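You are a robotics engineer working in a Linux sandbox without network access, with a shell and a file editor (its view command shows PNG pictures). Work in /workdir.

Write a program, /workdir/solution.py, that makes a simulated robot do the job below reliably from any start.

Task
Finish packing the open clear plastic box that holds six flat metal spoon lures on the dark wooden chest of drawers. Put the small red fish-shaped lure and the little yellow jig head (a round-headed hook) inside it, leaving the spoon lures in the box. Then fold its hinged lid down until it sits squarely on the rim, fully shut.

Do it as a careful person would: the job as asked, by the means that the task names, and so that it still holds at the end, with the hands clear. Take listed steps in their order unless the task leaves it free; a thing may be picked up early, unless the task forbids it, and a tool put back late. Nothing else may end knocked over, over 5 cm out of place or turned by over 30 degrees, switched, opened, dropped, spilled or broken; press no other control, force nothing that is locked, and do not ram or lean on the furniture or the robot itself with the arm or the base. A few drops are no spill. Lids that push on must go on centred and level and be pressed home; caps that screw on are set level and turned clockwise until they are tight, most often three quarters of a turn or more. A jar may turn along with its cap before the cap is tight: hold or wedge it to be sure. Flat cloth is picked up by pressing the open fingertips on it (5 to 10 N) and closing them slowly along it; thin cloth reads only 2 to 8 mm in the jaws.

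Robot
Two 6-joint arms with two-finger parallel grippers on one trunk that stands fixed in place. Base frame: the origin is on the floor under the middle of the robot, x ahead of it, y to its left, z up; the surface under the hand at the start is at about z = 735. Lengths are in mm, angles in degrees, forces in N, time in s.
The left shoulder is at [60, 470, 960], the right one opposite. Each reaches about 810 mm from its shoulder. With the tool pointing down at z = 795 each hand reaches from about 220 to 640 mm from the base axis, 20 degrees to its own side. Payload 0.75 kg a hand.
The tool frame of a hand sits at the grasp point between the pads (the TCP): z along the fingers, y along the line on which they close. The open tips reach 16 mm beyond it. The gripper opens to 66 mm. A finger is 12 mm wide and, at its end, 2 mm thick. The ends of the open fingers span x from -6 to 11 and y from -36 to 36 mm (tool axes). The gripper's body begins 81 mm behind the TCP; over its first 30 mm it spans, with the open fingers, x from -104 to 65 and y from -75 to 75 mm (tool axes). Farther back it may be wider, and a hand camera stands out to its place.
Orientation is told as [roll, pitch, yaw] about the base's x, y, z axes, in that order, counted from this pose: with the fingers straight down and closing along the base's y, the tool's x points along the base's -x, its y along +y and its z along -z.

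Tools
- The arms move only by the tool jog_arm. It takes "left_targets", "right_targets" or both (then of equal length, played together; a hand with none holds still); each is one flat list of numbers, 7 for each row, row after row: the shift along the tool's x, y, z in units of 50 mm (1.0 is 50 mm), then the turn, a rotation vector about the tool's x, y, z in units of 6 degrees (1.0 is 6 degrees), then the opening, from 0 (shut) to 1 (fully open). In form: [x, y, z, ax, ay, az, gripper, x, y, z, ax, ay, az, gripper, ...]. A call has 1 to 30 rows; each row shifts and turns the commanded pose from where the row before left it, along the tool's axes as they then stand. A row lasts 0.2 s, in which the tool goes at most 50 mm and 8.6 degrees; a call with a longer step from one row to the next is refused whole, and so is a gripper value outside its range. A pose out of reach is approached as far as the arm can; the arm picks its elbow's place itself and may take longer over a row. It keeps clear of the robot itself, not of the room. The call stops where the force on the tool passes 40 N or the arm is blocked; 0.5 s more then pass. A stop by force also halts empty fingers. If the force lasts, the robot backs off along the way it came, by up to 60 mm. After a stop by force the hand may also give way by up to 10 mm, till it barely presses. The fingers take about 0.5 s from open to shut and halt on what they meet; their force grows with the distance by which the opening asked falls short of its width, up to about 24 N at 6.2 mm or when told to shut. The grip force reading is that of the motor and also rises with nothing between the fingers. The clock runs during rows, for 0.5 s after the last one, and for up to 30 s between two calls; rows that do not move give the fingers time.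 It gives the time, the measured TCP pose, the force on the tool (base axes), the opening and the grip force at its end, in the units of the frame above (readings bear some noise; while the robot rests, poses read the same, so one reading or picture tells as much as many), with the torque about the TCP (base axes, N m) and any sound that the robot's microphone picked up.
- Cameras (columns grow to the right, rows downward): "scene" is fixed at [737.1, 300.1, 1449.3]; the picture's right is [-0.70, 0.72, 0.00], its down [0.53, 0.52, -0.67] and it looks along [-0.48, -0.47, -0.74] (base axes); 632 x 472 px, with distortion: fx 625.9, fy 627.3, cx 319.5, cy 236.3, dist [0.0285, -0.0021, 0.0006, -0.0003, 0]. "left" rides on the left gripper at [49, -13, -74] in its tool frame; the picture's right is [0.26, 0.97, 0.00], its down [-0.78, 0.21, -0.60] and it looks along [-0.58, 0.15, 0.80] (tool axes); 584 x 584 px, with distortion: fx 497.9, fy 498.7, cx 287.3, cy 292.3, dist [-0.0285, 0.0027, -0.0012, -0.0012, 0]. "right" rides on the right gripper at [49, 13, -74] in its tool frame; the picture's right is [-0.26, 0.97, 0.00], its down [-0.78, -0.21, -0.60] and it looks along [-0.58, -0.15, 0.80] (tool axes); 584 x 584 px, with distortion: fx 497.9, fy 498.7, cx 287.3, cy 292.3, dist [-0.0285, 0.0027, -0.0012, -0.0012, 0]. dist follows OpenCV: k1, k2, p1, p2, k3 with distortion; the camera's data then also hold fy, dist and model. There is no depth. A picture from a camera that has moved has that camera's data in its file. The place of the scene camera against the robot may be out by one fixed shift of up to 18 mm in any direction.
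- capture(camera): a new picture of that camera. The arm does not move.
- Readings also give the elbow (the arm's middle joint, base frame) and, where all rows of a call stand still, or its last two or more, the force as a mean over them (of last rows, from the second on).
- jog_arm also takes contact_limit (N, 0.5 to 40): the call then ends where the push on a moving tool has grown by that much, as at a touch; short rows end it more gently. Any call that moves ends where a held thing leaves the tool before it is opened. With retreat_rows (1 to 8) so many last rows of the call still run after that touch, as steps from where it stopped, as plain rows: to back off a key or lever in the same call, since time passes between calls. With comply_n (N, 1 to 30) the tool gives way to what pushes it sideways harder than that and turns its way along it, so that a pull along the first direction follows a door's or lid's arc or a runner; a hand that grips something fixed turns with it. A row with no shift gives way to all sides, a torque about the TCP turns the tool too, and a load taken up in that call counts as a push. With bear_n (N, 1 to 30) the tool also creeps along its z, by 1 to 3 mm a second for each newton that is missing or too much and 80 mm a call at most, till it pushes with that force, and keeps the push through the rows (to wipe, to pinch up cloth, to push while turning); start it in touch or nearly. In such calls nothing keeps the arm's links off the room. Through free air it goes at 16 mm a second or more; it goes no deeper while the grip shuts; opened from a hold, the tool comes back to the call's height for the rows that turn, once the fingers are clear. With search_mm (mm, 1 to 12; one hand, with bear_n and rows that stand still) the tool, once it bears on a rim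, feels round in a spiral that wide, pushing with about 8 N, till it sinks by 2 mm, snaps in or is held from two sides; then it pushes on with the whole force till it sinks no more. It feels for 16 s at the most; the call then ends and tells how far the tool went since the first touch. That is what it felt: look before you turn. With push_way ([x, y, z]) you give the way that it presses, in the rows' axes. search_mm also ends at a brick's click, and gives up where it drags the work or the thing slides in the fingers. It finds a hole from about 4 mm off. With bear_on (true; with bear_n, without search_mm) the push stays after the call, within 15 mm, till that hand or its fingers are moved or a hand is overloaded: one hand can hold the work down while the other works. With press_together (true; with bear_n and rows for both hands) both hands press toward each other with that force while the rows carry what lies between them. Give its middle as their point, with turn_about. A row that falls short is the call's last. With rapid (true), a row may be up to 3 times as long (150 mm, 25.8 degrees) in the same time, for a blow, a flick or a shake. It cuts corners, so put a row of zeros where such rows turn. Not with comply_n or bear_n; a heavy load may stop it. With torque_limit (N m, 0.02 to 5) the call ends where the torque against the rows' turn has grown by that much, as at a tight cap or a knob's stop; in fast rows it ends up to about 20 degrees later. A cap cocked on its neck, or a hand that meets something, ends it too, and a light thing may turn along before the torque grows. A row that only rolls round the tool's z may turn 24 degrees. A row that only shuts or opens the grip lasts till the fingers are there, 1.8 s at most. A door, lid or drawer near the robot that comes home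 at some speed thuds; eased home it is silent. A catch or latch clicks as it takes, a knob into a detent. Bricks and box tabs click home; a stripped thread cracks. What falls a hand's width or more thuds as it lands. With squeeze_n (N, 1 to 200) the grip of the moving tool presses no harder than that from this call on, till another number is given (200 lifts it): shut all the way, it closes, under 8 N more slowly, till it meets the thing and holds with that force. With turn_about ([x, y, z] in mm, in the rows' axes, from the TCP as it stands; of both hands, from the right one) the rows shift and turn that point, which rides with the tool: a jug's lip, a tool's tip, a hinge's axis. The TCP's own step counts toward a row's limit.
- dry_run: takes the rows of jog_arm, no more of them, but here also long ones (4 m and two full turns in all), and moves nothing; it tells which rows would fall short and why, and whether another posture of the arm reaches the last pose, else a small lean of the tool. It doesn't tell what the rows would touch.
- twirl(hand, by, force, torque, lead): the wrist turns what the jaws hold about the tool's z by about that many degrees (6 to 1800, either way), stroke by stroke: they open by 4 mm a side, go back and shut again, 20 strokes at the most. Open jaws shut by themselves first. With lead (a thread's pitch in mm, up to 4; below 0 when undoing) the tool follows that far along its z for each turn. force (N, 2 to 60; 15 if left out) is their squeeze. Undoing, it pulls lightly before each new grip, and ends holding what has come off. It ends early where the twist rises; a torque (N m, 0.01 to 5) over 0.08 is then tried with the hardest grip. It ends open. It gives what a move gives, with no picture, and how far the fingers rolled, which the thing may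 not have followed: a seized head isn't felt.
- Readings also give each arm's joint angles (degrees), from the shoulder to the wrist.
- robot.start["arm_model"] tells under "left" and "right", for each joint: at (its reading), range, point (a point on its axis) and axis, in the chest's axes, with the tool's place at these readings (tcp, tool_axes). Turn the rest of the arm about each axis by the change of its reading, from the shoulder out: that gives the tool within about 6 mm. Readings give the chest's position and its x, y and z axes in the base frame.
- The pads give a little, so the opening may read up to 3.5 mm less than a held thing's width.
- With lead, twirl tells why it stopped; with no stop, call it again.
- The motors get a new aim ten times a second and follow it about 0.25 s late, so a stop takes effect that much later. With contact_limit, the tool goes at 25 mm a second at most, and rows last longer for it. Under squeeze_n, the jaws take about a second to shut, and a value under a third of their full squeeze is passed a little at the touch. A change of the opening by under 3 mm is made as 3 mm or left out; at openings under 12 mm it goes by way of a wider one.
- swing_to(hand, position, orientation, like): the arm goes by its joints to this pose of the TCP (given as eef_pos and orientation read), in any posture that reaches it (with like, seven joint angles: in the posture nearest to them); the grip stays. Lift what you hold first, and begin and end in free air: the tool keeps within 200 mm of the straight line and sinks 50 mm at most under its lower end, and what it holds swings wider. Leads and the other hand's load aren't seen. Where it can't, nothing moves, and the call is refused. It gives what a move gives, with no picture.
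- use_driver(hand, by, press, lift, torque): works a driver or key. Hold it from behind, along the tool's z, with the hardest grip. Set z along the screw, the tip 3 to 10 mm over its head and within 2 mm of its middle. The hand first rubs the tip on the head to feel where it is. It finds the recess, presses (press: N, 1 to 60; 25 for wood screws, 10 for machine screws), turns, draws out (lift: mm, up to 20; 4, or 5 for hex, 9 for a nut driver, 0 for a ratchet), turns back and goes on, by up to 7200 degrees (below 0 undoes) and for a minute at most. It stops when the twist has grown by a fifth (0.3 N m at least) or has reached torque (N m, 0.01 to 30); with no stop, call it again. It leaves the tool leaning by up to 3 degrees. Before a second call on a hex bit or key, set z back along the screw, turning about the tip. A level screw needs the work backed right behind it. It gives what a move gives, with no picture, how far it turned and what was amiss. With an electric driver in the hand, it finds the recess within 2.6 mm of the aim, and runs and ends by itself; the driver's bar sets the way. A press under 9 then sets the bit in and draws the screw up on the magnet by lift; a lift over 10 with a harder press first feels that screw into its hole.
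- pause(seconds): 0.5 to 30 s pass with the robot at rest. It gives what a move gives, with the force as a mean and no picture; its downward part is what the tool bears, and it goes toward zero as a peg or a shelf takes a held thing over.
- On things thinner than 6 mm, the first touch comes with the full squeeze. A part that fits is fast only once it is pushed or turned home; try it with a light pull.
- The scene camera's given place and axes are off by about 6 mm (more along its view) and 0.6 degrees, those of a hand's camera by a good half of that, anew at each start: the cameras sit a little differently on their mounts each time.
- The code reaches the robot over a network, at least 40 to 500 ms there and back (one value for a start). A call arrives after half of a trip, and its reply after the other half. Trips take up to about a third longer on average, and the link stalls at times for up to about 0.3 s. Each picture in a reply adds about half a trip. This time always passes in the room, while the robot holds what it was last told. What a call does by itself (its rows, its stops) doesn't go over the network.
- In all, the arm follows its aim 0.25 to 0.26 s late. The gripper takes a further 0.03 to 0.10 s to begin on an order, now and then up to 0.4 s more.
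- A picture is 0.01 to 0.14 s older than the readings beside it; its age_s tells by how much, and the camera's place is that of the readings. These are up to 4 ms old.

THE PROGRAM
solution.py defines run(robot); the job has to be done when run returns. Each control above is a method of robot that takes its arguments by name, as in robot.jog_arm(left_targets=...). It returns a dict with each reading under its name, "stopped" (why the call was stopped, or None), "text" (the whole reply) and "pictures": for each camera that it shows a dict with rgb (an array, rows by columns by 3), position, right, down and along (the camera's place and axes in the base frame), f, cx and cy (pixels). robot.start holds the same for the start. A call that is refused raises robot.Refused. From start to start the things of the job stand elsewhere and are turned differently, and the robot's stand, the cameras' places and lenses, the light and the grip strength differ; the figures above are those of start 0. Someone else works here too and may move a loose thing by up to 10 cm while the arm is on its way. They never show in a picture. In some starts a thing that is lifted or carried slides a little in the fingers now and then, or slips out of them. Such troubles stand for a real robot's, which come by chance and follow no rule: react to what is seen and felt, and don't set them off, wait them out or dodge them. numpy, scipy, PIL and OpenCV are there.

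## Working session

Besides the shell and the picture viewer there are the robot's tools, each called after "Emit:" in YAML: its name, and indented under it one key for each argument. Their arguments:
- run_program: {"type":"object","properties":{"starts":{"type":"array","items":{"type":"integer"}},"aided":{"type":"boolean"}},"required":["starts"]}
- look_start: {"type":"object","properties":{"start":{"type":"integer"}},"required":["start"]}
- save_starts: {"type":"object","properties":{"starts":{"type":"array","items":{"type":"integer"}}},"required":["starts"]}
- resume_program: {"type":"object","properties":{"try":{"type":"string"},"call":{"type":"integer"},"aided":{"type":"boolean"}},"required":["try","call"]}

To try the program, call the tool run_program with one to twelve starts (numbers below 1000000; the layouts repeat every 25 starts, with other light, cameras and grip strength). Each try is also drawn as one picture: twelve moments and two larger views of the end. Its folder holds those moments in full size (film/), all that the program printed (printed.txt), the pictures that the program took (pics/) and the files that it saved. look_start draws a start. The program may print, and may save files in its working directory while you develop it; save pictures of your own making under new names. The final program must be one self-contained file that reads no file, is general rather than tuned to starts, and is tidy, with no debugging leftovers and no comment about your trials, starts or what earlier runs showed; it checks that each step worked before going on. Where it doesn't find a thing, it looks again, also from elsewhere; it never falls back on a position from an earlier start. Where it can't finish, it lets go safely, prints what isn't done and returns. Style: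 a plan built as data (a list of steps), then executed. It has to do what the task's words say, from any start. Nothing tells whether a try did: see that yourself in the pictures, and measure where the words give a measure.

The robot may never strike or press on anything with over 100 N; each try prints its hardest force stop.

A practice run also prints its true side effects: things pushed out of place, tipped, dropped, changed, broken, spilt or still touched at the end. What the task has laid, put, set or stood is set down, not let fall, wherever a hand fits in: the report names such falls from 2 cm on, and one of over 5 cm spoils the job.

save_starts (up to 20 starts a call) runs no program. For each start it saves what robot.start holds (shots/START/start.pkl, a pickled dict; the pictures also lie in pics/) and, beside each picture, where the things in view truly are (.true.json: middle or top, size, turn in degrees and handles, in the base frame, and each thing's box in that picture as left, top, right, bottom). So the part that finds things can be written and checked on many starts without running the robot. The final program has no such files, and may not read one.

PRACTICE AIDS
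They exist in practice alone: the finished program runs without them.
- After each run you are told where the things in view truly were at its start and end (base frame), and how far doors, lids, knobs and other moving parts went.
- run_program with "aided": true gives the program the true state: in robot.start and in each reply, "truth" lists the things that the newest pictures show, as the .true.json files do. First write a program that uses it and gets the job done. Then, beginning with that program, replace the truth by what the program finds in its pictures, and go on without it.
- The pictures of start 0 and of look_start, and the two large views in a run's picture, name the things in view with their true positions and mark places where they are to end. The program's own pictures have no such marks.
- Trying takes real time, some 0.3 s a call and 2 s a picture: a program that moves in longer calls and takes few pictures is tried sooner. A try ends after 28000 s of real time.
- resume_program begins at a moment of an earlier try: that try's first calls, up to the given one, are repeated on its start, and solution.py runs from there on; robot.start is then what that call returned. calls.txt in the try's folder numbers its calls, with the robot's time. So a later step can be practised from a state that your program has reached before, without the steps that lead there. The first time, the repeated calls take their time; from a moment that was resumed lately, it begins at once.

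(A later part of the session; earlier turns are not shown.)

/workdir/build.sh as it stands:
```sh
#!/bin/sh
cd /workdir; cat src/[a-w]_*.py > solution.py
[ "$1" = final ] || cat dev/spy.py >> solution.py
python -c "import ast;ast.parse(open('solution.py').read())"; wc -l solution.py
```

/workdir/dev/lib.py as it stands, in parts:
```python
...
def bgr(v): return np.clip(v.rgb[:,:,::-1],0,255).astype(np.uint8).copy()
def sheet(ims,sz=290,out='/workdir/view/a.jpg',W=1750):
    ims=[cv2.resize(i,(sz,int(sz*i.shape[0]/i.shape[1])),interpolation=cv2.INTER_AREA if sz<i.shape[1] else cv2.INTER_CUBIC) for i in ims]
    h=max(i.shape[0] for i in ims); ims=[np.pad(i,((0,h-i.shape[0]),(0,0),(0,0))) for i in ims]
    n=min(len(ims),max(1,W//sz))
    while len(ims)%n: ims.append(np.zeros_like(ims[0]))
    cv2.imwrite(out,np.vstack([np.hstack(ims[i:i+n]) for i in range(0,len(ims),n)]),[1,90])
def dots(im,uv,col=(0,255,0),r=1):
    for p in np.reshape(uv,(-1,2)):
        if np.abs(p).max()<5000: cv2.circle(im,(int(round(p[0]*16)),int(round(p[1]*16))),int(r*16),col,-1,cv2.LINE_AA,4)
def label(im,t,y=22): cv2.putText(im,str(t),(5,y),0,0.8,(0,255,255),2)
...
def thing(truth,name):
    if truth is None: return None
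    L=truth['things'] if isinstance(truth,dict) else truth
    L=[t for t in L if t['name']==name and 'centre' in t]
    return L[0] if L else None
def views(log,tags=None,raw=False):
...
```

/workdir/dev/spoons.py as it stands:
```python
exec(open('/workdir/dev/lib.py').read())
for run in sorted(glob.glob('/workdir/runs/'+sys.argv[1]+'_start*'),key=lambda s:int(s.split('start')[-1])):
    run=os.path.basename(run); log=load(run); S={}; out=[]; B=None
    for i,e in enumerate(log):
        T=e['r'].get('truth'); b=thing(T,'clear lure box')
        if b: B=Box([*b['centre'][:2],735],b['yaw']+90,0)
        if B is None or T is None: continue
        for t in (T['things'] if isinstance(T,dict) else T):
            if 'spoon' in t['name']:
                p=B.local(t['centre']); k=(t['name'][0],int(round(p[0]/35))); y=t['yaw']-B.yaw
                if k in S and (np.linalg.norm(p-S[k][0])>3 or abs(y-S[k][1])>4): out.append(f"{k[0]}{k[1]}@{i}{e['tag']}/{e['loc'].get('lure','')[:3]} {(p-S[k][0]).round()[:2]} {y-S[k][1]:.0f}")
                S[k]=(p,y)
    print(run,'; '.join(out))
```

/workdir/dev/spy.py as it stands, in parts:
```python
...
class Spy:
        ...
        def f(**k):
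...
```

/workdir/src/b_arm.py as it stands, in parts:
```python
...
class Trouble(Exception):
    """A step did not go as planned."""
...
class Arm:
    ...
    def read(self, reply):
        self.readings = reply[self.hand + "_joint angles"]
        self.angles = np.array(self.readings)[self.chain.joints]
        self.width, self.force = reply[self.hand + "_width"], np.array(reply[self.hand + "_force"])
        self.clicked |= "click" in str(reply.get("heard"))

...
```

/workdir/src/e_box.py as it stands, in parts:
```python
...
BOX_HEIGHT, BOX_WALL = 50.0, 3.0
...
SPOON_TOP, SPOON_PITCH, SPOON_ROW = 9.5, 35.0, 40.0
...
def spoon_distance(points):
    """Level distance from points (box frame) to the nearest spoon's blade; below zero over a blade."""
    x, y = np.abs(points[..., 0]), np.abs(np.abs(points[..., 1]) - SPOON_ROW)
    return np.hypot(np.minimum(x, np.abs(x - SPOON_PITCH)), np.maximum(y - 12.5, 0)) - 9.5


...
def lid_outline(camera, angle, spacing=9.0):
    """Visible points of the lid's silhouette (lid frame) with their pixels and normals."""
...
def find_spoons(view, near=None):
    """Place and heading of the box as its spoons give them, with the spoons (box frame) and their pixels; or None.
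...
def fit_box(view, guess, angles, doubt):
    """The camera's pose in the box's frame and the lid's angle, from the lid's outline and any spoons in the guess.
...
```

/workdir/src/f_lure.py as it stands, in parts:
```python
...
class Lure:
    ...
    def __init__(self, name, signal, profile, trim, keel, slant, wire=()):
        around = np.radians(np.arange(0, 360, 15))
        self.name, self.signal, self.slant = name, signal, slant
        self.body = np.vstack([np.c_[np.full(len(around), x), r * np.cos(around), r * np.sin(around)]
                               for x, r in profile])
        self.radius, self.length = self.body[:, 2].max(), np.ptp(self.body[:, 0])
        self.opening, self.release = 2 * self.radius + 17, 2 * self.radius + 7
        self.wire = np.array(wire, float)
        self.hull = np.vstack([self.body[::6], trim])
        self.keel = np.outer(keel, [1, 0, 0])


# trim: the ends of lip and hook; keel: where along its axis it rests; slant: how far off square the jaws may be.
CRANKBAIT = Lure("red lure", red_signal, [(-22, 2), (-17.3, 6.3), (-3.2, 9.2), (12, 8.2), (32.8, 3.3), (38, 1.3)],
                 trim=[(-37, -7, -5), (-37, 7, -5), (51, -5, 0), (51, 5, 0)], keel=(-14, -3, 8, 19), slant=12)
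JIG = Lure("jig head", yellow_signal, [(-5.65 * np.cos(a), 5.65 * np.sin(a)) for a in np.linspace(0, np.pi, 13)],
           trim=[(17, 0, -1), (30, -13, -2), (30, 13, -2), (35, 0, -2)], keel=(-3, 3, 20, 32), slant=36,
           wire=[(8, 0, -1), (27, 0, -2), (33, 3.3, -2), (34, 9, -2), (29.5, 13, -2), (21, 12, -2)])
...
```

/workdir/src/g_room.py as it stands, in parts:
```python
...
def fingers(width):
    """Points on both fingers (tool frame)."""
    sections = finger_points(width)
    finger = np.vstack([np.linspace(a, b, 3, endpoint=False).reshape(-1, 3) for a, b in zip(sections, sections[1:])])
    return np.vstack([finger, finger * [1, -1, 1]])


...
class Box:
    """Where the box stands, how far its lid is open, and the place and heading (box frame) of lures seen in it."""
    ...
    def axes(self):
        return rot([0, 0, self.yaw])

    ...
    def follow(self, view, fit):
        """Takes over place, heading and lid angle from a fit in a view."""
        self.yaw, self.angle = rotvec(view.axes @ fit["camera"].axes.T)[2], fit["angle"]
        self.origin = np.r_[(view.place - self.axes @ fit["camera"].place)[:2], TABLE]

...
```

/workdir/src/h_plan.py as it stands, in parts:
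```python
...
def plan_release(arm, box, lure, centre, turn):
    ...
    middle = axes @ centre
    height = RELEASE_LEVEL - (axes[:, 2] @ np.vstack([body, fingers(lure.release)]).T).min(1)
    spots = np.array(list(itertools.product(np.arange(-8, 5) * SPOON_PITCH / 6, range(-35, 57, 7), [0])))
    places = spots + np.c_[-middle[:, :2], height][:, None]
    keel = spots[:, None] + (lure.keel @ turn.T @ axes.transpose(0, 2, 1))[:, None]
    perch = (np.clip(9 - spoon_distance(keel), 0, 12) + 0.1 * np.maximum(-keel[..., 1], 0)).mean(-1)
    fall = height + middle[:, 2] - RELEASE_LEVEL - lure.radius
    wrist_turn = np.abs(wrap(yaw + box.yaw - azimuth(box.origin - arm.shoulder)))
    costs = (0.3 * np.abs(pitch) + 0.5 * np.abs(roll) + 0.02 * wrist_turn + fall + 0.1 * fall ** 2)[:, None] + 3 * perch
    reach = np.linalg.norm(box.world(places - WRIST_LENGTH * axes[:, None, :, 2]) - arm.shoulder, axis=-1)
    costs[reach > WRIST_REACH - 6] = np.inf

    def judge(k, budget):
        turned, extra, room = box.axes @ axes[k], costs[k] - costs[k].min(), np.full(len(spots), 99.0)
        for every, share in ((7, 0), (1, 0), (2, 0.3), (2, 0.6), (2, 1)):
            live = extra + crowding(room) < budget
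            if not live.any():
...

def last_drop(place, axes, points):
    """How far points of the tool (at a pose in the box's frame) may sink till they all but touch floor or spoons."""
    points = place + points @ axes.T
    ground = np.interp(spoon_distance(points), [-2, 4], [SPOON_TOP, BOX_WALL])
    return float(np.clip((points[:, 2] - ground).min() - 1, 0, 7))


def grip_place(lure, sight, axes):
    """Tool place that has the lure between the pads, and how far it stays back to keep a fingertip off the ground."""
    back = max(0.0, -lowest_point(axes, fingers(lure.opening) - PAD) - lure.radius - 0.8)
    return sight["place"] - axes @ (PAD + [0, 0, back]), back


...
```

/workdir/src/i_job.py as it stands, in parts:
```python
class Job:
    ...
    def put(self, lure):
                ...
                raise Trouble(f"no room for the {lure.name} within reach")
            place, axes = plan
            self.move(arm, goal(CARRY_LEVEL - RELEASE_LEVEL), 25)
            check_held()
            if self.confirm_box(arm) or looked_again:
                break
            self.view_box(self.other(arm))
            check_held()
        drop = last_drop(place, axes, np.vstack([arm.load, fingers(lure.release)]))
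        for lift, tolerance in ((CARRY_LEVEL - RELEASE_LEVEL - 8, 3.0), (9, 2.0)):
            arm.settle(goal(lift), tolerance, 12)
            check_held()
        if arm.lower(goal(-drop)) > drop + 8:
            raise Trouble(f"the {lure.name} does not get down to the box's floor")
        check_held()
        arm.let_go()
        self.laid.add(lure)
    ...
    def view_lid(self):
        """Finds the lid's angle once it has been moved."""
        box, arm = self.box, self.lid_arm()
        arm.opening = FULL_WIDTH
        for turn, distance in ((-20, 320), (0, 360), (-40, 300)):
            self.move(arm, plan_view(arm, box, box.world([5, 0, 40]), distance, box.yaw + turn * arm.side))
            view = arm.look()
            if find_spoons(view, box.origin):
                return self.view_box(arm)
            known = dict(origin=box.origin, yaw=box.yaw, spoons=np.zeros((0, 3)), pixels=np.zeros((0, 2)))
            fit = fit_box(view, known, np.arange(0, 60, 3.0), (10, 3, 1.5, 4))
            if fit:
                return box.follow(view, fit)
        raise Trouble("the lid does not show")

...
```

View /workdir/view/a.jpg

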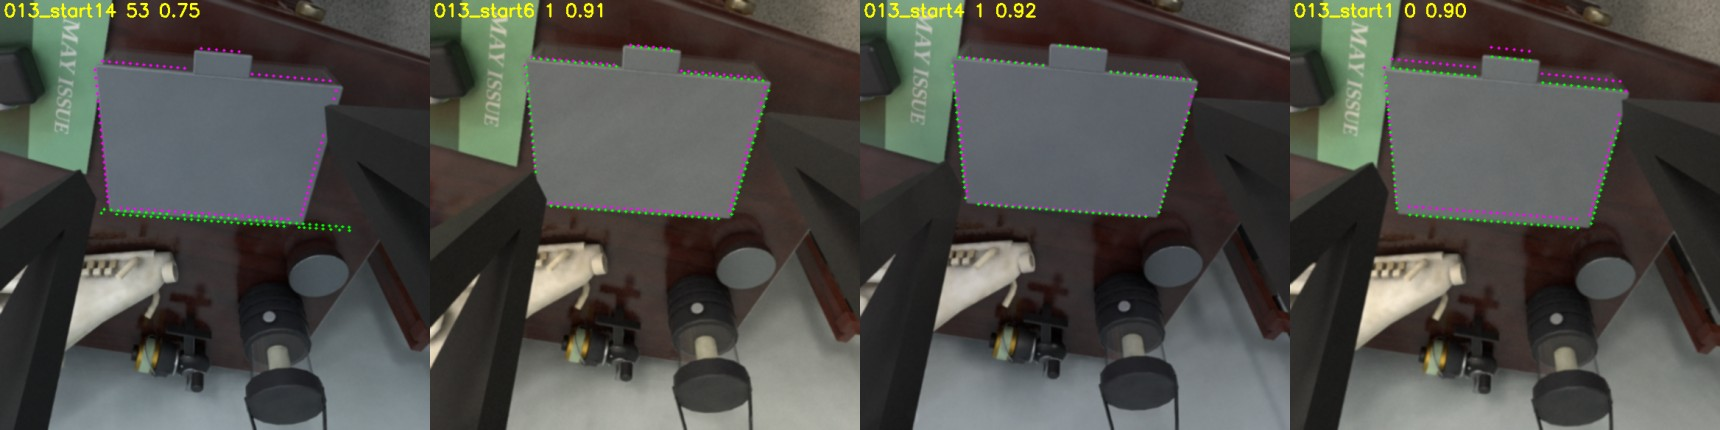

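```bash
cd /workdir; python - <<'EOF'
s=open('src/h_plan.py').read()
old=s[s.index("def last_drop"):s.index("def grip_place")]
new='''def last_drop(place, axes, load, tips):
    """How far the hand may sink from a pose (box frame): its load onto what is below, its tips clear of the spoons."""
    load, tips = place + load @ axes.T, place + tips @ axes.T
    gaps = np.r_[load[:, 2] - np.interp(spoon_distance(load), [-2, 4], [SPOON_TOP, BOX_WALL]) - 1,
                 tips[:, 2] - np.interp(spoon_distance(tips), [6, 11], [SPOON_TOP, BOX_WALL + 2]) - 2]
    return float(np.clip(gaps.min(), -2, 7))


'''
s=s.replace(old,new)
s=s.replace("+ fall + 0.1 * fall ** 2)[:, None] + 3 * perch","+ 1.5 * fall + 0.15 * fall ** 2)\n    costs = costs[:, None] + 3 * perch")
s=s.replace("costs = (0.3 * np.abs(pitch) + 0.5 * np.abs(roll) + 0.02 * wrist_turn + 1.5 * fall + 0.15 * fall ** 2)","costs = 0.3 * np.abs(pitch) + 0.5 * np.abs(roll) + 0.02 * wrist_turn + 1.5 * fall + 0.15 * fall ** 2")
open('src/h_plan.py','w').write(s)
s=open('src/f_lure.py').read()
s=s.replace("        self.keel = np.outer(keel, [1, 0, 0])\n","        self.keel = np.c_[keel, np.zeros(len(keel))]\n")
s=s.replace("keel=(-14, -3, 8, 19), slant=12)","\n                 keel=[(-14, 0), (-3, 0), (8, 0), (19, 0)], slant=12)")
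s=s.replace("keel=(-3, 3, 20, 32), slant=36,","\n           keel=[(-3, 0), (3, 0), (20, 0), (29, -11), (29, 11)], slant=36,")
s=s.replace(", \n",",\n").replace("keel: where along its axis it rests","keel: where it rests")
open('src/f_lure.py','w').write(s)
s=open('src/i_job.py').read()
s=s.replace("last_drop(place, axes, np.vstack([arm.load, fingers(lure.release)]))","last_drop(place, axes, arm.load, fingers(lure.release))")
old=s[s.index("            known = dict(origin=box.origin"):s.index("        raise Trouble(\"the lid does not show\")")]
new='''            fit = fit_lowered_lid(view, box.origin, box.yaw)
            if fit:
                return box.follow(view, fit)
'''
s=s.replace(old,new)
open('src/i_job.py','w').write(s)
s=open('src/e_box.py').read()
s+='''

def fit_lowered_lid(view, origin, yaw):
    """The best fit of a lid that hides the spoons, on a box that stands near the origin; None if there is none."""
    fits = [fit_box(view, dict(origin=origin + (x, y, 0), yaw=yaw, spoons=np.zeros((0, 3)), pixels=np.zeros((0, 2))),
                    (0, 10, 20), (10, 3, 1.5, 4)) for x, y in itertools.product((0, -9, 9), repeat=2)]
    return max(filter(None, fits), key=lambda fit: fit["share"], default=None)
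'''
open('src/e_box.py','w').write(s)
EOF
python - <<'EOF'
exec(open('/workdir/dev/lib.py').read())
import time
for run in sorted(glob.glob('runs/013*')):
  log=load(os.path.basename(run))
  for i,e,h,v,p,R in list(views(log,['check_shut']))[:1]:
    b=Box(*e['box']); t=time.time()
    print(run,[(round(f['angle'],1),round(f['share'],2)) if f else None for f in [fit_lowered_lid(v,b.origin+d,b.yaw) for d in ([0,0,0],[14,0,0],[-10,12,0])]],time.time()-t)
EOF
./build.sh
```

```text
runs/013_start1 [(-0.3, np.float64(0.94)), (-0.3, np.float64(0.93)), (0.3, np.float64(0.88))] 0.8767237663269043
runs/013_start14 [(0.9, np.float64(0.97)), (0.8, np.float64(0.96)), (1.7, np.float64(0.96))] 0.868950605392456
runs/013_start16 [(0.2, np.float64(0.95)), (-0.1, np.float64(0.97)), (0.2, np.float64(0.95))] 0.7778651714324951
runs/013_start4 [(1.7, np.float64(0.93)), (1.3, np.float64(0.93)), (1.7, np.float64(0.93))] 0.955317497253418
runs/013_start5 [(1.2, np.float64(0.97)), (1.0, np.float64(0.97)), (1.2, np.float64(0.97))] 0.9229593276977539
runs/013_start6 [(0.3, np.float64(0.97)), (0.1, np.float64(0.97)), (0.4, np.float64(0.92))] 0.8514328002929688
runs/013_start8 [(-0.7, np.float64(0.9)), (-0.7, np.float64(0.86)), (0.3, np.float64(0.87))] 0.8847463130950928
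runs/013_start9 [(1.0, np.float64(0.92)), (0.9, np.float64(0.92)), (5.3, np.float64(0.86))] 0.9083256721496582
1323 solution.py
```

Emit:
run_program:
  starts: [7,10,11,12,13,15,17]
  aided: true

```text
start 7: the program ran to its end; ended at 160 s after 85 calls; force stops 0; side effects: none; picture: runs/014_start7/film.png
truly, at the start (base frame, mm): red crankbait middle [429.0, 102.0, 744.0], turned 13.0 degrees; clear lure box top [435.0, -90.0, 738.0], turned -80.0 degrees; yellow jig head middle [379.0, -353.0, 744.0], turned -60.0 degrees; clear lure box lid middle [511.0, -77.0, 853.0], turned to 100.0 degrees (shut 0.0, open 110.0); line counter middle [430.0, -270.0, 754.0], turned 20.0 degrees; silver spoon lure middle [393.0, -57.0, 741.0], turned -79.0 degrees; fishing magazine middle [420.0, -305.0, 737.0], turned -3.0 degrees; gold spoon lure middle [408.0, -136.0, 741.0], turned -80.0 degrees; silver spoon lure middle [428.0, -50.0, 741.0], turned -81.0 degrees; clear lure box middle [435.0, -90.0, 760.0], turned -80.0 degrees; gold spoon lure middle [442.0, -129.0, 741.0], turned -77.0 degrees; lip balm middle [473.0, -344.0, 747.0], turned -114.0 degrees; silver spoon lure middle [463.0, -44.0, 741.0], turned -83.0 degrees; gold spoon lure middle [476.0, -123.0, 741.0], turned -81.0 degrees; split shot tin lid middle [560.0, 65.0, 761.0], turned 0.0 degrees; yellow cap middle [401.0, -512.0, 774.0], turned -62.0 degrees
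truly, at the end (base frame, mm): red crankbait middle [415.0, -66.0, 747.0], turned -79.0 degrees; clear lure box lid middle [433.0, -90.0, 787.0], turned to -0.0 degrees (shut 0.0, open 110.0); line counter middle [432.0, -269.0, 754.0], turned 20.0 degrees; yellow cap middle [401.0, -512.0, 774.0], turned -62.0 degrees; fishing magazine middle [422.0, -303.0, 737.0], turned -3.0 degrees; lip balm middle [475.0, -343.0, 747.0], turned -114.0 degrees; gold spoon lure middle [408.0, -135.0, 741.0], turned -80.0 degrees; clear lure box middle [435.0, -90.0, 760.0], turned -80.0 degrees; gold spoon lure middle [476.0, -123.0, 741.0], turned -82.0 degrees; silver spoon lure middle [394.0, -57.0, 741.0], turned -79.0 degrees; red owl figurine middle [650.0, -350.0, 782.0], turned -55.0 degrees; knots book middle [643.0, -480.0, 797.0], turned 84.0 degrees; silver spoon lure middle [429.0, -50.0, 741.0], turned -81.0 degrees; pond life book middle [639.0, -480.0, 776.0], turned 88.0 degrees; silver spoon lure middle [463.0, -44.0, 741.0], turned -83.0 degrees; wild game book middle [635.0, -480.0, 749.0], turned 92.0 degrees
truly, parts that move: clear lure box lid turns from 0 (shut) to 110 (open) degrees: 100 at the start, -0 to 100 on the way, -0 at the end; camping lantern power button slides from 0 (shut) to 3 (open) mm: -0 at the start, -0 to -0 on the way, -0 at the end; top chest drawer slides from 0 (shut) to 285 (open) mm: 0 at the start, 0 to 0 on the way, 0 at the end; black spinning reel crank turns from 0 (shut) to 360 (open) degrees: 0.5 at the start, 0.5 to 0.5 on the way, 0.5 at the end
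Done: both lures are in the box and its lid is shut.

start 10: the program ran to its end; ended at 151 s after 82 calls; force stops 0; side effects: none; picture: runs/014_start10/film.png
truly, at the start (base frame, mm): red crankbait middle [448.0, 108.0, 744.0], turned 87.0 degrees; clear lure box top [435.0, -90.0, 738.0], turned -80.0 degrees; yellow jig head middle [376.0, -353.0, 744.0], turned -64.0 degrees; clear lure box lid middle [511.0, -77.0, 853.0], turned to 100.0 degrees (shut 0.0, open 110.0); silver spoon lure middle [393.0, -57.0, 741.0], turned -79.0 degrees; silver spoon lure middle [428.0, -50.0, 741.0], turned -81.0 degrees; gold spoon lure middle [408.0, -136.0, 741.0], turned -80.0 degrees; clear lure box middle [435.0, -90.0, 760.0], turned -80.0 degrees; line counter middle [430.0, -270.0, 754.0], turned 20.0 degrees; silver spoon lure middle [463.0, -44.0, 741.0], turned -83.0 degrees; gold spoon lure middle [442.0, -129.0, 741.0], turned -77.0 degrees; fishing magazine middle [420.0, -305.0, 737.0], turned -3.0 degrees; gold spoon lure middle [476.0, -123.0, 741.0], turned -81.0 degrees; split shot tin lid middle [560.0, 65.0, 761.0], turned 0.0 degrees; lip balm middle [473.0, -344.0, 747.0], turned -114.0 degrees; split shot tin middle [560.0, 65.0, 750.0], turned 0.0 degrees
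truly, at the end (base frame, mm): red crankbait middle [411.0, -62.0, 747.0], turned -72.0 degrees; clear lure box top [435.0, -90.0, 738.0], turned -80.0 degrees; clear lure box lid middle [433.0, -90.0, 787.0], turned to -0.0 degrees (shut 0.0, open 110.0); line counter middle [432.0, -269.0, 754.0], turned 20.0 degrees; fishing magazine middle [422.0, -304.0, 737.0], turned -3.0 degrees; yellow cap middle [401.0, -512.0, 774.0], turned -62.0 degrees; lip balm middle [475.0, -343.0, 747.0], turned -111.0 degrees; gold spoon lure middle [408.0, -136.0, 741.0], turned -80.0 degrees; gold spoon lure middle [442.0, -129.0, 741.0], turned -77.0 degrees; clear lure box middle [435.0, -90.0, 760.0], turned -80.0 degrees; gold spoon lure middle [476.0, -123.0, 741.0], turned -81.0 degrees; silver spoon lure middle [390.0, -58.0, 741.0], turned -78.0 degrees; red owl figurine middle [650.0, -350.0, 782.0], turned -55.0 degrees; knots book middle [643.0, -480.0, 797.0], turned 84.0 degrees; silver spoon lure middle [430.0, -50.0, 741.0], turned -82.0 degrees; pond life book middle [639.0, -480.0, 776.0], turned 88.0 degrees
truly, parts that move: clear lure box lid turns from 0 (shut) to 110 (open) degrees: 100 at the start, -0 to 100 on the way, -0 at the end; camping lantern power button slides from 0 (shut) to 3 (open) mm: -0 at the start, -0 to -0 on the way, -0 at the end; top chest drawer slides from 0 (shut) to 285 (open) mm: 0 at the start, 0 to 0 on the way, 0 at the end; black spinning reel crank turns from 0 (shut) to 360 (open) degrees: 0.5 at the start, 0.5 to 0.5 on the way, 0.5 at the end
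Done: both lures are in the box and its lid is shut.

start 11: the program ran to its end; ended at 177 s after 98 calls; force stops 0; side effects: none; picture: runs/014_start11/film.png
truly, at the start (base frame, mm): red crankbait middle [342.0, 86.0, 744.0], turned -71.0 degrees; clear lure box top [385.0, -90.0, 738.0], turned -80.0 degrees; yellow jig head middle [357.0, -357.0, 744.0], turned 82.0 degrees; clear lure box lid middle [461.0, -77.0, 853.0], turned to 100.0 degrees (shut 0.0, open 110.0); line counter middle [380.0, -270.0, 754.0], turned 20.0 degrees; silver spoon lure middle [343.0, -57.0, 741.0], turned -79.0 degrees; fishing magazine middle [370.0, -305.0, 737.0], turned -3.0 degrees; silver spoon lure middle [378.0, -50.0, 741.0], turned -81.0 degrees; lip balm middle [423.0, -344.0, 747.0], turned -114.0 degrees; clear lure box middle [385.0, -90.0, 760.0], turned -80.0 degrees; silver spoon lure middle [413.0, -44.0, 741.0], turned -83.0 degrees; gold spoon lure middle [358.0, -136.0, 741.0], turned -80.0 degrees; gold spoon lure middle [392.0, -129.0, 741.0], turned -77.0 degrees; split shot tin lid middle [510.0, 65.0, 761.0], turned 0.0 degrees; gold spoon lure middle [426.0, -123.0, 741.0], turned -81.0 degrees; camping lantern power button middle [561.0, 23.0, 791.0], slid to -0.0 (shut 0.0, open 3.0)
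truly, at the end (base frame, mm): red crankbait middle [365.0, -74.0, 747.0], turned -84.0 degrees; clear lure box lid middle [383.0, -90.0, 787.0], turned to -0.0 degrees (shut 0.0, open 110.0); line counter middle [380.0, -270.0, 754.0], turned 20.0 degrees; yellow cap middle [351.0, -512.0, 774.0], turned -62.0 degrees; fishing magazine middle [369.0, -305.0, 737.0], turned -3.0 degrees; lip balm middle [423.0, -344.0, 747.0], turned -115.0 degrees; gold spoon lure middle [358.0, -136.0, 741.0], turned -80.0 degrees; gold spoon lure middle [426.0, -123.0, 741.0], turned -81.0 degrees; knots book middle [593.0, -480.0, 797.0], turned 84.0 degrees; red owl figurine middle [600.0, -350.0, 782.0], turned -55.0 degrees; clear lure box middle [385.0, -90.0, 760.0], turned -80.0 degrees; pond life book middle [589.0, -480.0, 776.0], turned 88.0 degrees; wild game book middle [585.0, -480.0, 749.0], turned 92.0 degrees; silver spoon lure middle [341.0, -58.0, 741.0], turned -79.0 degrees; boar skull middle [619.0, -197.0, 822.0], turned -62.0 degrees; silver spoon lure middle [382.0, -50.0, 741.0], turned -82.0 degrees
truly, parts that move: clear lure box lid turns from 0 (shut) to 110 (open) degrees: 100 at the start, -0 to 100 on the way, -0 at the end; camping lantern power button slides from 0 (shut) to 3 (open) mm: -0 at the start, -0 to -0 on the way, -0 at the end; top chest drawer slides from 0 (shut) to 285 (open) mm: 0 at the start, 0 to 0 on the way, 0 at the end; black spinning reel crank turns from 0 (shut) to 360 (open) degrees: 0.5 at the start, 0.5 to 0.5 on the way, 0.5 at the end
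Trying to put the red lure into the box: the left arm stopped: stopped in row 5 (left hand): the held thing left the tool; the commanded pose is now the measured one.
Done: both lures are in the box and its lid is shut.

start 12: the program ran to its end; ended at 191 s after 88 calls; force stops 0; side effects: none; picture: runs/014_start12/film.png
truly, at the start (base frame, mm): red crankbait middle [373.0, 105.0, 744.0], turned -116.0 degrees; clear lure box top [435.0, -90.0, 738.0], turned -80.0 degrees; yellow jig head middle [350.0, -345.0, 744.0], turned -127.0 degrees; clear lure box lid middle [511.0, -77.0, 853.0], turned to 100.0 degrees (shut 0.0, open 110.0); silver spoon lure middle [393.0, -57.0, 741.0], turned -79.0 degrees; silver spoon lure middle [428.0, -50.0, 741.0], turned -81.0 degrees; clear lure box middle [435.0, -90.0, 760.0], turned -80.0 degrees; silver spoon lure middle [463.0, -44.0, 741.0], turned -83.0 degrees; split shot tin lid middle [560.0, 65.0, 761.0], turned 0.0 degrees; gold spoon lure middle [408.0, -136.0, 741.0], turned -80.0 degrees; gold spoon lure middle [442.0, -129.0, 741.0], turned -77.0 degrees; split shot tin middle [560.0, 65.0, 750.0], turned 0.0 degrees; camping lantern power button middle [611.0, 23.0, 791.0], slid to -0.0 (shut 0.0, open 3.0); gold spoon lure middle [476.0, -123.0, 741.0], turned -81.0 degrees; line counter middle [430.0, -270.0, 754.0], turned 20.0 degrees; camping lantern middle [650.0, 45.0, 836.0], turned -60.0 degrees
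truly, at the end (base frame, mm): red crankbait middle [409.0, -57.0, 747.0], turned 99.0 degrees; clear lure box top [435.0, -90.0, 738.0], turned -80.0 degrees; clear lure box lid middle [433.0, -90.0, 787.0], turned to -0.0 degrees (shut 0.0, open 110.0); line counter middle [431.0, -270.0, 754.0], turned 21.0 degrees; fishing magazine middle [422.0, -306.0, 737.0], turned -2.0 degrees; yellow cap middle [401.0, -512.0, 774.0], turned -62.0 degrees; lip balm middle [476.0, -344.0, 747.0], turned -114.0 degrees; gold spoon lure middle [408.0, -136.0, 741.0], turned -80.0 degrees; gold spoon lure middle [442.0, -129.0, 741.0], turned -77.0 degrees; clear lure box middle [435.0, -90.0, 760.0], turned -80.0 degrees; gold spoon lure middle [476.0, -123.0, 741.0], turned -81.0 degrees; silver spoon lure middle [386.0, -58.0, 741.0], turned -79.0 degrees; silver spoon lure middle [428.0, -48.0, 741.0], turned -82.0 degrees; red owl figurine middle [650.0, -350.0, 782.0], turned -55.0 degrees; knots book middle [643.0, -480.0, 797.0], turned 84.0 degrees; pond life book middle [639.0, -480.0, 776.0], turned 88.0 degrees
truly, parts that move: clear lure box lid turns from 0 (shut) to 110 (open) degrees: 100 at the start, -0 to 100 on the way, -0 at the end; camping lantern power button slides from 0 (shut) to 3 (open) mm: -0 at the start, -0 to -0 on the way, -0 at the end; top chest drawer slides from 0 (shut) to 285 (open) mm: 0 at the start, 0 to 0 on the way, 0 at the end; black spinning reel crank turns from 0 (shut) to 360 (open) degrees: 0.5 at the start, 0.5 to 0.5 on the way, 0.5 at the end
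Done: both lures are in the box and its lid is shut.

start 13: the program ran to its end; ended at 160 s after 86 calls; force stops 0; side effects: none; picture: runs/014_start13/film.png
truly, at the start (base frame, mm): red crankbait middle [409.0, 104.0, 744.0], turned 105.0 degrees; clear lure box top [435.0, -90.0, 738.0], turned -80.0 degrees; yellow jig head middle [356.0, -320.0, 744.0], turned 85.0 degrees; clear lure box lid middle [511.0, -77.0, 853.0], turned to 100.0 degrees (shut 0.0, open 110.0); silver spoon lure middle [393.0, -57.0, 741.0], turned -79.0 degrees; silver spoon lure middle [428.0, -50.0, 741.0], turned -81.0 degrees; clear lure box middle [435.0, -90.0, 760.0], turned -80.0 degrees; silver spoon lure middle [463.0, -44.0, 741.0], turned -83.0 degrees; gold spoon lure middle [408.0, -136.0, 741.0], turned -80.0 degrees; split shot tin lid middle [560.0, 65.0, 761.0], turned 0.0 degrees; gold spoon lure middle [442.0, -129.0, 741.0], turned -77.0 degrees; gold spoon lure middle [476.0, -123.0, 741.0], turned -81.0 degrees; camping lantern power button middle [611.0, 23.0, 791.0], slid to -0.0 (shut 0.0, open 3.0); split shot tin middle [560.0, 65.0, 750.0], turned 0.0 degrees; camping lantern middle [650.0, 45.0, 836.0], turned -60.0 degrees; line counter middle [430.0, -270.0, 754.0], turned 20.0 degrees
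truly, at the end (base frame, mm): red crankbait middle [437.0, -96.0, 747.0], turned -11.0 degrees; clear lure box top [435.0, -90.0, 738.0], turned -80.0 degrees; clear lure box lid middle [433.0, -90.0, 787.0], turned to -0.0 degrees (shut 0.0, open 110.0); line counter middle [433.0, -270.0, 754.0], turned 20.0 degrees; fishing magazine middle [424.0, -305.0, 737.0], turned -3.0 degrees; yellow cap middle [401.0, -512.0, 774.0], turned -62.0 degrees; lip balm middle [477.0, -344.0, 747.0], turned -114.0 degrees; gold spoon lure middle [408.0, -135.0, 741.0], turned -80.0 degrees; gold spoon lure middle [442.0, -129.0, 741.0], turned -77.0 degrees; clear lure box middle [435.0, -90.0, 760.0], turned -80.0 degrees; gold spoon lure middle [476.0, -123.0, 741.0], turned -82.0 degrees; silver spoon lure middle [430.0, -49.0, 741.0], turned -81.0 degrees; red owl figurine middle [650.0, -350.0, 782.0], turned -55.0 degrees; knots book middle [643.0, -480.0, 797.0], turned 84.0 degrees; pond life book middle [639.0, -480.0, 776.0], turned 88.0 degrees; silver spoon lure middle [463.0, -44.0, 741.0], turned -83.0 degrees
truly, parts that move: clear lure box lid turns from 0 (shut) to 110 (open) degrees: 100 at the start, -0 to 100 on the way, -0 at the end; camping lantern power button slides from 0 (shut) to 3 (open) mm: -0 at the start, -0 to -0 on the way, -0 at the end; top chest drawer slides from 0 (shut) to 285 (open) mm: 0 at the start, 0 to 0 on the way, 0 at the end; black spinning reel crank turns from 0 (shut) to 360 (open) degrees: 0.5 at the start, 0.5 to 0.5 on the way, 0.5 at the end
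Done: both lures are in the box and its lid is shut.

start 15: the program ran to its end; ended at 255 s after 149 calls; force stops 0; side effects: none; picture: runs/014_start15/film.png
truly, at the start (base frame, mm): red crankbait middle [454.0, 88.0, 744.0], turned -149.0 degrees; clear lure box top [485.0, -90.0, 738.0], turned -80.0 degrees; yellow jig head middle [411.0, -231.0, 744.0], turned -115.0 degrees; clear lure box lid middle [561.0, -77.0, 853.0], turned to 100.0 degrees (shut 0.0, open 110.0); line counter middle [480.0, -270.0, 754.0], turned 20.0 degrees; gold spoon lure middle [458.0, -136.0, 741.0], turned -80.0 degrees; gold spoon lure middle [492.0, -129.0, 741.0], turned -77.0 degrees; clear lure box middle [485.0, -90.0, 760.0], turned -80.0 degrees; fishing magazine middle [470.0, -305.0, 737.0], turned -3.0 degrees; silver spoon lure middle [443.0, -57.0, 741.0], turned -79.0 degrees; gold spoon lure middle [526.0, -123.0, 741.0], turned -81.0 degrees; silver spoon lure middle [478.0, -50.0, 741.0], turned -81.0 degrees; lip balm middle [523.0, -344.0, 747.0], turned -114.0 degrees; silver spoon lure middle [513.0, -44.0, 741.0], turned -83.0 degrees; split shot tin lid middle [610.0, 65.0, 761.0], turned 0.0 degrees; split shot tin middle [610.0, 65.0, 750.0], turned 0.0 degrees
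truly, at the end (base frame, mm): red crankbait middle [499.0, -81.0, 747.0], turned -82.0 degrees; clear lure box top [483.0, -91.0, 738.0], turned -80.0 degrees; yellow jig head middle [465.0, -74.0, 743.0], turned -80.0 degrees; clear lure box lid middle [559.0, -77.0, 853.0], turned to 100.1 degrees (shut 0.0, open 110.0); line counter middle [480.0, -270.0, 754.0], turned 20.0 degrees; fishing magazine middle [470.0, -305.0, 737.0], turned -3.0 degrees; yellow cap middle [451.0, -512.0, 774.0], turned -62.0 degrees; lip balm middle [523.0, -344.0, 747.0], turned -115.0 degrees; gold spoon lure middle [456.0, -136.0, 741.0], turned -79.0 degrees; gold spoon lure middle [489.0, -130.0, 741.0], turned -77.0 degrees; clear lure box middle [483.0, -91.0, 760.0], turned -80.0 degrees; silver spoon lure middle [427.0, -60.0, 741.0], turned -81.0 degrees; gold spoon lure middle [524.0, -124.0, 741.0], turned -81.0 degrees; silver spoon lure middle [479.0, -49.0, 741.0], turned -77.0 degrees
truly, parts that move: clear lure box lid turns from 0 (shut) to 110 (open) degrees: 100 at the start, 100 to 100.1 on the way, 100.1 at the end; camping lantern power button slides from 0 (shut) to 3 (open) mm: -0 at the start, -0 to -0 on the way, -0 at the end; top chest drawer slides from 0 (shut) to 285 (open) mm: 0 at the start, 0 to 0 on the way, 0 at the end
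Trying to put the red lure into the box: the red lure is out of sight.
Trying to shut the lid: the lid stands open by 39 degrees.
Trying to shut the lid: the lid stands open by 40 degrees.
Trying to shut the lid: the lid stands open by 40 degrees.
Not done: shut the lid

start 17: the program ran to its end; ended at 170 s after 84 calls; force stops 0; side effects: none; picture: runs/014_start17/film.png
truly, at the start (base frame, mm): red crankbait middle [377.0, 83.0, 744.0], turned -54.0 degrees; clear lure box top [435.0, -90.0, 738.0], turned -80.0 degrees; yellow jig head middle [362.0, -238.0, 744.0], turned -172.0 degrees; clear lure box lid middle [511.0, -77.0, 853.0], turned to 100.0 degrees (shut 0.0, open 110.0); silver spoon lure middle [393.0, -57.0, 741.0], turned -79.0 degrees; silver spoon lure middle [428.0, -50.0, 741.0], turned -81.0 degrees; clear lure box middle [435.0, -90.0, 760.0], turned -80.0 degrees; silver spoon lure middle [463.0, -44.0, 741.0], turned -83.0 degrees; split shot tin lid middle [560.0, 65.0, 761.0], turned 0.0 degrees; gold spoon lure middle [408.0, -136.0, 741.0], turned -80.0 degrees; gold spoon lure middle [442.0, -129.0, 741.0], turned -77.0 degrees; line counter middle [430.0, -270.0, 754.0], turned 20.0 degrees; gold spoon lure middle [476.0, -123.0, 741.0], turned -81.0 degrees; camping lantern power button middle [611.0, 23.0, 791.0], slid to -0.0 (shut 0.0, open 3.0); split shot tin middle [560.0, 65.0, 750.0], turned 0.0 degrees; fishing magazine middle [420.0, -305.0, 737.0], turned -3.0 degrees
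truly, at the end (base frame, mm): red crankbait middle [419.0, -89.0, 747.0], turned 168.0 degrees; clear lure box top [435.0, -90.0, 738.0], turned -80.0 degrees; yellow jig head middle [400.0, -41.0, 745.0], turned 104.0 degrees; clear lure box lid middle [433.0, -90.0, 787.0], turned to -0.0 degrees (shut 0.0, open 110.0); line counter middle [431.0, -267.0, 754.0], turned 19.0 degrees; yellow cap middle [401.0, -512.0, 774.0], turned -62.0 degrees; fishing magazine middle [420.0, -302.0, 737.0], turned -4.0 degrees; lip balm middle [473.0, -342.0, 747.0], turned -115.0 degrees; gold spoon lure middle [408.0, -136.0, 741.0], turned -80.0 degrees; gold spoon lure middle [442.0, -129.0, 741.0], turned -77.0 degrees; clear lure box middle [435.0, -90.0, 760.0], turned -80.0 degrees; gold spoon lure middle [476.0, -123.0, 741.0], turned -81.0 degrees; silver spoon lure middle [391.0, -58.0, 741.0], turned -82.0 degrees; knots book middle [643.0, -480.0, 797.0], turned 84.0 degrees; red owl figurine middle [650.0, -350.0, 782.0], turned -55.0 degrees; silver spoon lure middle [428.0, -50.0, 741.0], turned -81.0 degrees
truly, parts that move: clear lure box lid turns from 0 (shut) to 110 (open) degrees: 100 at the start, -0 to 100 on the way, -0 at the end; camping lantern power button slides from 0 (shut) to 3 (open) mm: -0 at the start, -0 to -0 on the way, -0 at the end; top chest drawer slides from 0 (shut) to 285 (open) mm: 0 at the start, 0 to 0 on the way, 0 at the end; black spinning reel crank turns from 0 (shut) to 360 (open) degrees: 0.5 at the start, 0.5 to 0.5 on the way, 0.5 at the end
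Done: both lures are in the box and its lid is shut.
```

```bash
cd /workdir; python dev/ev.py 014; python dev/spoons.py 014
```

```text
014_start7 | r [-16  27  12] y-89 t0 | y [ 4 -8  8] y174 t2 F14 lid [1.] rfall 10 t18; yfall 0 t2; rfall 0 t0; yfall 3 t7
014_start10 | r [-19  32  12] y-82 t0 | y [35 14  9] y-2 t9 F9 lid [0.8] rfall 7 t13; yfall 0 t2; rfall 0 t0; yfall 2 t6
014_start11 | r [-17  19  12] y-94 t0 | y [ 6 -9  8] y155 t2 F7 lid [1.] STOP@34; rfall 8 t12; yfall 0 t2; rfall 0 t0; yfall 2 t5
014_start12 | r [-20  37  12] y89 t0 | y [37  9  8] y-7 t2 F11 lid [0.4] rfall 3 t10; yfall 0 t2; rfall 0 t0; yfall 12 t25
014_start13 | r [ 1 -6 12] y-21 t0 | y [-20  59   8] y90 t2 F12 lid [-0.3] rfall 11 t22; yfall 0 t2; rfall 0 t0; yfall 4 t0
014_start15 | r [17  7 12] y-92 t0 | y [-15  20   8] y-90 t2 F6 lid [40.1] rfall 10 t10; yfall 0 t2; rfall 0 t0; yfall 0 t3
014_start17 | r [-16   4  12] y158 t0 | y [-26  54  10] y94 t18 F12 lid [0.9] rfall 10 t25; yfall 0 t2; rfall 0 t0; yfall 3 t9
014_start7 
014_start10 s-1@43put/red [-3. -0.] 1
014_start11 s0@56put/red [ 4. -1.] -1
014_start12 s-1@42put/red [-6.  0.] -1
014_start13 
014_start15 s-1@73put/jig [-4.  1.] -3; s0@74put/jig [3. 0.] 3; s-1@74put/jig [-9. -0.] 1
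014_start17 s-1@69put/jig [0. 1.] 0; s-1@70put/jig [-1. -1.] -3
```

```bash
cd /workdir; python - <<'EOF'
exec(open('/workdir/dev/lib.py').read())
log=load('014_start15'); pb=None
for i,e in enumerate(log):
    if i and e['box']:
        r=e['r']; b=(e['box'][0].round().tolist(),round(e['box'][1],1),e['box'][2] and round(e['box'][2],1))
        if b!=pb or e['tag']=='fold_lid' and i<100: print(i,e['kind'][:4],'/'.join(e['stack']),r.get('right_eef_pos'),b)
        pb=b
ims=[]
for i,e,h,v,p,R in list(views(log,['check_packed','check_shut','find_box'])):
    if h=='scene' or i>112: continue
    b=Box(*e['box']); im=bgr(v); g=find_spoons(v,b.origin)
    f=g and fit_box(v,g,np.arange(40,113,2.),(80,10,4,20))
    if g: dots(im,g['pixels'],(255,0,0),3)
    if f: dots(im,lid_outline(f['camera'],f['angle'])[1],(0,255,0),1.5); label(im,'%d %.0f %.2f'%(i,f['angle'],f['share']))
    ims.append(im)
sheet(ims,430)
log=load('014_start11')
for i,e in enumerate(log[30:58],30):
    r=e['r']; t=thing(r.get('truth'),'red crankbait')
    if e['kind']!='capture': print(i,e['kind'][:4],'/'.join(e['stack']),r.get('left_eef_pos'),r.get('left_width'),r.get('heard'),t and (t['centre'],t['yaw'],t['tilt']))
EOF
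```

```text
16 jog_ find_box/view_box/move [386.9, -110.6, 993.9] ([471.0, -83.0, 735.0], np.float64(12.8), 100.0)
18 jog_ find_box/view_box/move/park [298.4, -351.1, 1023.6] ([483.0, -90.0, 735.0], np.float64(12.8), 101.1)
21 capt pick/search/spots/scene None ([483.0, -96.0, 735.0], 10.1, 99.9)
44 jog_ put [297.1, -351.9, 1025.4] ([476.0, -101.0, 735.0], 10.1, 99.9)
54 capt pick/search/spots/scene None ([481.0, -94.0, 735.0], np.float64(10.2), 101.1)
69 jog_ put [460.9, -57.5, 810.9] ([485.0, -93.0, 735.0], np.float64(10.2), 101.1)
78 jog_ fold_lid/move [499.5, -132.6, 967.8] ([488.0, -93.0, 735.0], np.float64(10.2), 44.5)
79 jog_ fold_lid [449.2, -105.3, 823.7] ([488.0, -93.0, 735.0], np.float64(10.2), None)
80 jog_ press_lid [441.1, -101.1, 825.0] ([488.0, -93.0, 735.0], np.float64(10.2), 3.0)
101 jog_ fold_lid/move [493.5, -123.5, 965.2] ([492.0, -84.0, 735.0], np.float64(8.9), 39.2)
102 jog_ fold_lid [455.6, -94.1, 826.2] ([492.0, -84.0, 735.0], np.float64(8.9), None)
103 jog_ press_lid [444.8, -89.9, 823.7] ([492.0, -84.0, 735.0], np.float64(8.9), 3.0)
124 jog_ fold_lid/move [498.5, -126.9, 967.7] ([495.0, -85.0, 735.0], np.float64(9.3), 40.1)
125 jog_ fold_lid [454.7, -97.1, 819.3] ([495.0, -85.0, 735.0], np.float64(9.3), None)
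126 jog_ press_lid [447.5, -93.2, 819.8] ([495.0, -85.0, 735.0], np.float64(9.3), 3.0)
148 jog_ clear_hands/park [409.5, -104.6, 987.5] ([494.0, -86.0, 735.0], np.float64(9.4), 40.1)
30 jog_ pick [339.4, 90.7, 760.1] 35.0 None ([342.0, 86.0, 744.0], -71.0, 0)
31 jog_ pick [342.0, 87.9, 752.4] 35.0 None ([342.0, 86.0, 744.0], -71.0, 0)
33 jog_ pick [342.4, 87.6, 752.4] 16.5 None ([343.0, 86.0, 744.0], -72.0, 0)
34 jog_ pick [340.2, 92.3, 776.4] 0.0 None ([341.0, 88.0, 744.0], -67.0, 0)
35 jog_ back_off/withdraw [340.9, 91.3, 822.0] 0.0 None ([341.0, 88.0, 744.0], -67.0, 0)
36 swin back_off/withdraw [340.8, 91.3, 822.3] 0.0 None ([341.0, 88.0, 744.0], -67.0, 0)
37 jog_ pick/holder [340.9, 91.2, 822.4] 25.0 None ([341.0, 88.0, 744.0], -67.0, 0)
38 jog_ pick/search/move [277.1, 80.0, 885.5] 66.0 None ([341.0, 88.0, 744.0], -67.0, 0)
40 jog_ pick/move [340.9, 87.9, 821.4] 35.0 None ([341.0, 88.0, 744.0], -67.0, 0)
42 jog_ pick [338.2, 92.2, 782.7] 35.0 None ([341.0, 88.0, 744.0], -67.0, 0)
44 jog_ pick [339.6, 93.3, 759.5] 35.0 None ([341.0, 88.0, 744.0], -67.0, 0)
45 jog_ pick [339.6, 93.7, 751.7] 35.0 None ([341.0, 88.0, 744.0], -67.0, 0)
47 jog_ pick [339.2, 93.5, 751.3] 16.8 None ([341.0, 88.0, 744.0], -67.0, 0)
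48 jog_ pick [339.1, 96.2, 774.8] 16.5 None ([341.0, 91.0, 768.0], -66.0, 1)
49 jog_ pick/withdraw [340.3, 94.0, 822.0] 16.5 None ([342.0, 88.0, 815.0], -67.0, 1)
50 jog_ put/move [360.2, -67.5, 818.4] 16.5 None ([362.0, -75.0, 813.0], -80.0, 12)
52 jog_ put [362.4, -65.4, 811.8] 16.5 None ([364.0, -73.0, 807.0], -80.0, 12)
53 jog_ put [362.1, -64.2, 767.0] 16.5 None ([363.0, -72.0, 762.0], -80.0, 12)
54 jog_ put [363.4, -66.7, 767.4] 16.5 None ([365.0, -74.0, 762.0], -80.0, 12)
55 jog_ put [364.1, -65.1, 760.4] 16.5 None ([365.0, -73.0, 755.0], -79.0, 12)
56 jog_ put [364.0, -65.4, 760.3] 25.8 None ([365.0, -74.0, 747.0], -84.0, 0)
57 jog_ put/withdraw [365.0, -64.6, 818.1] 25.5 None ([365.0, -74.0, 747.0], -84.0, 0)
```

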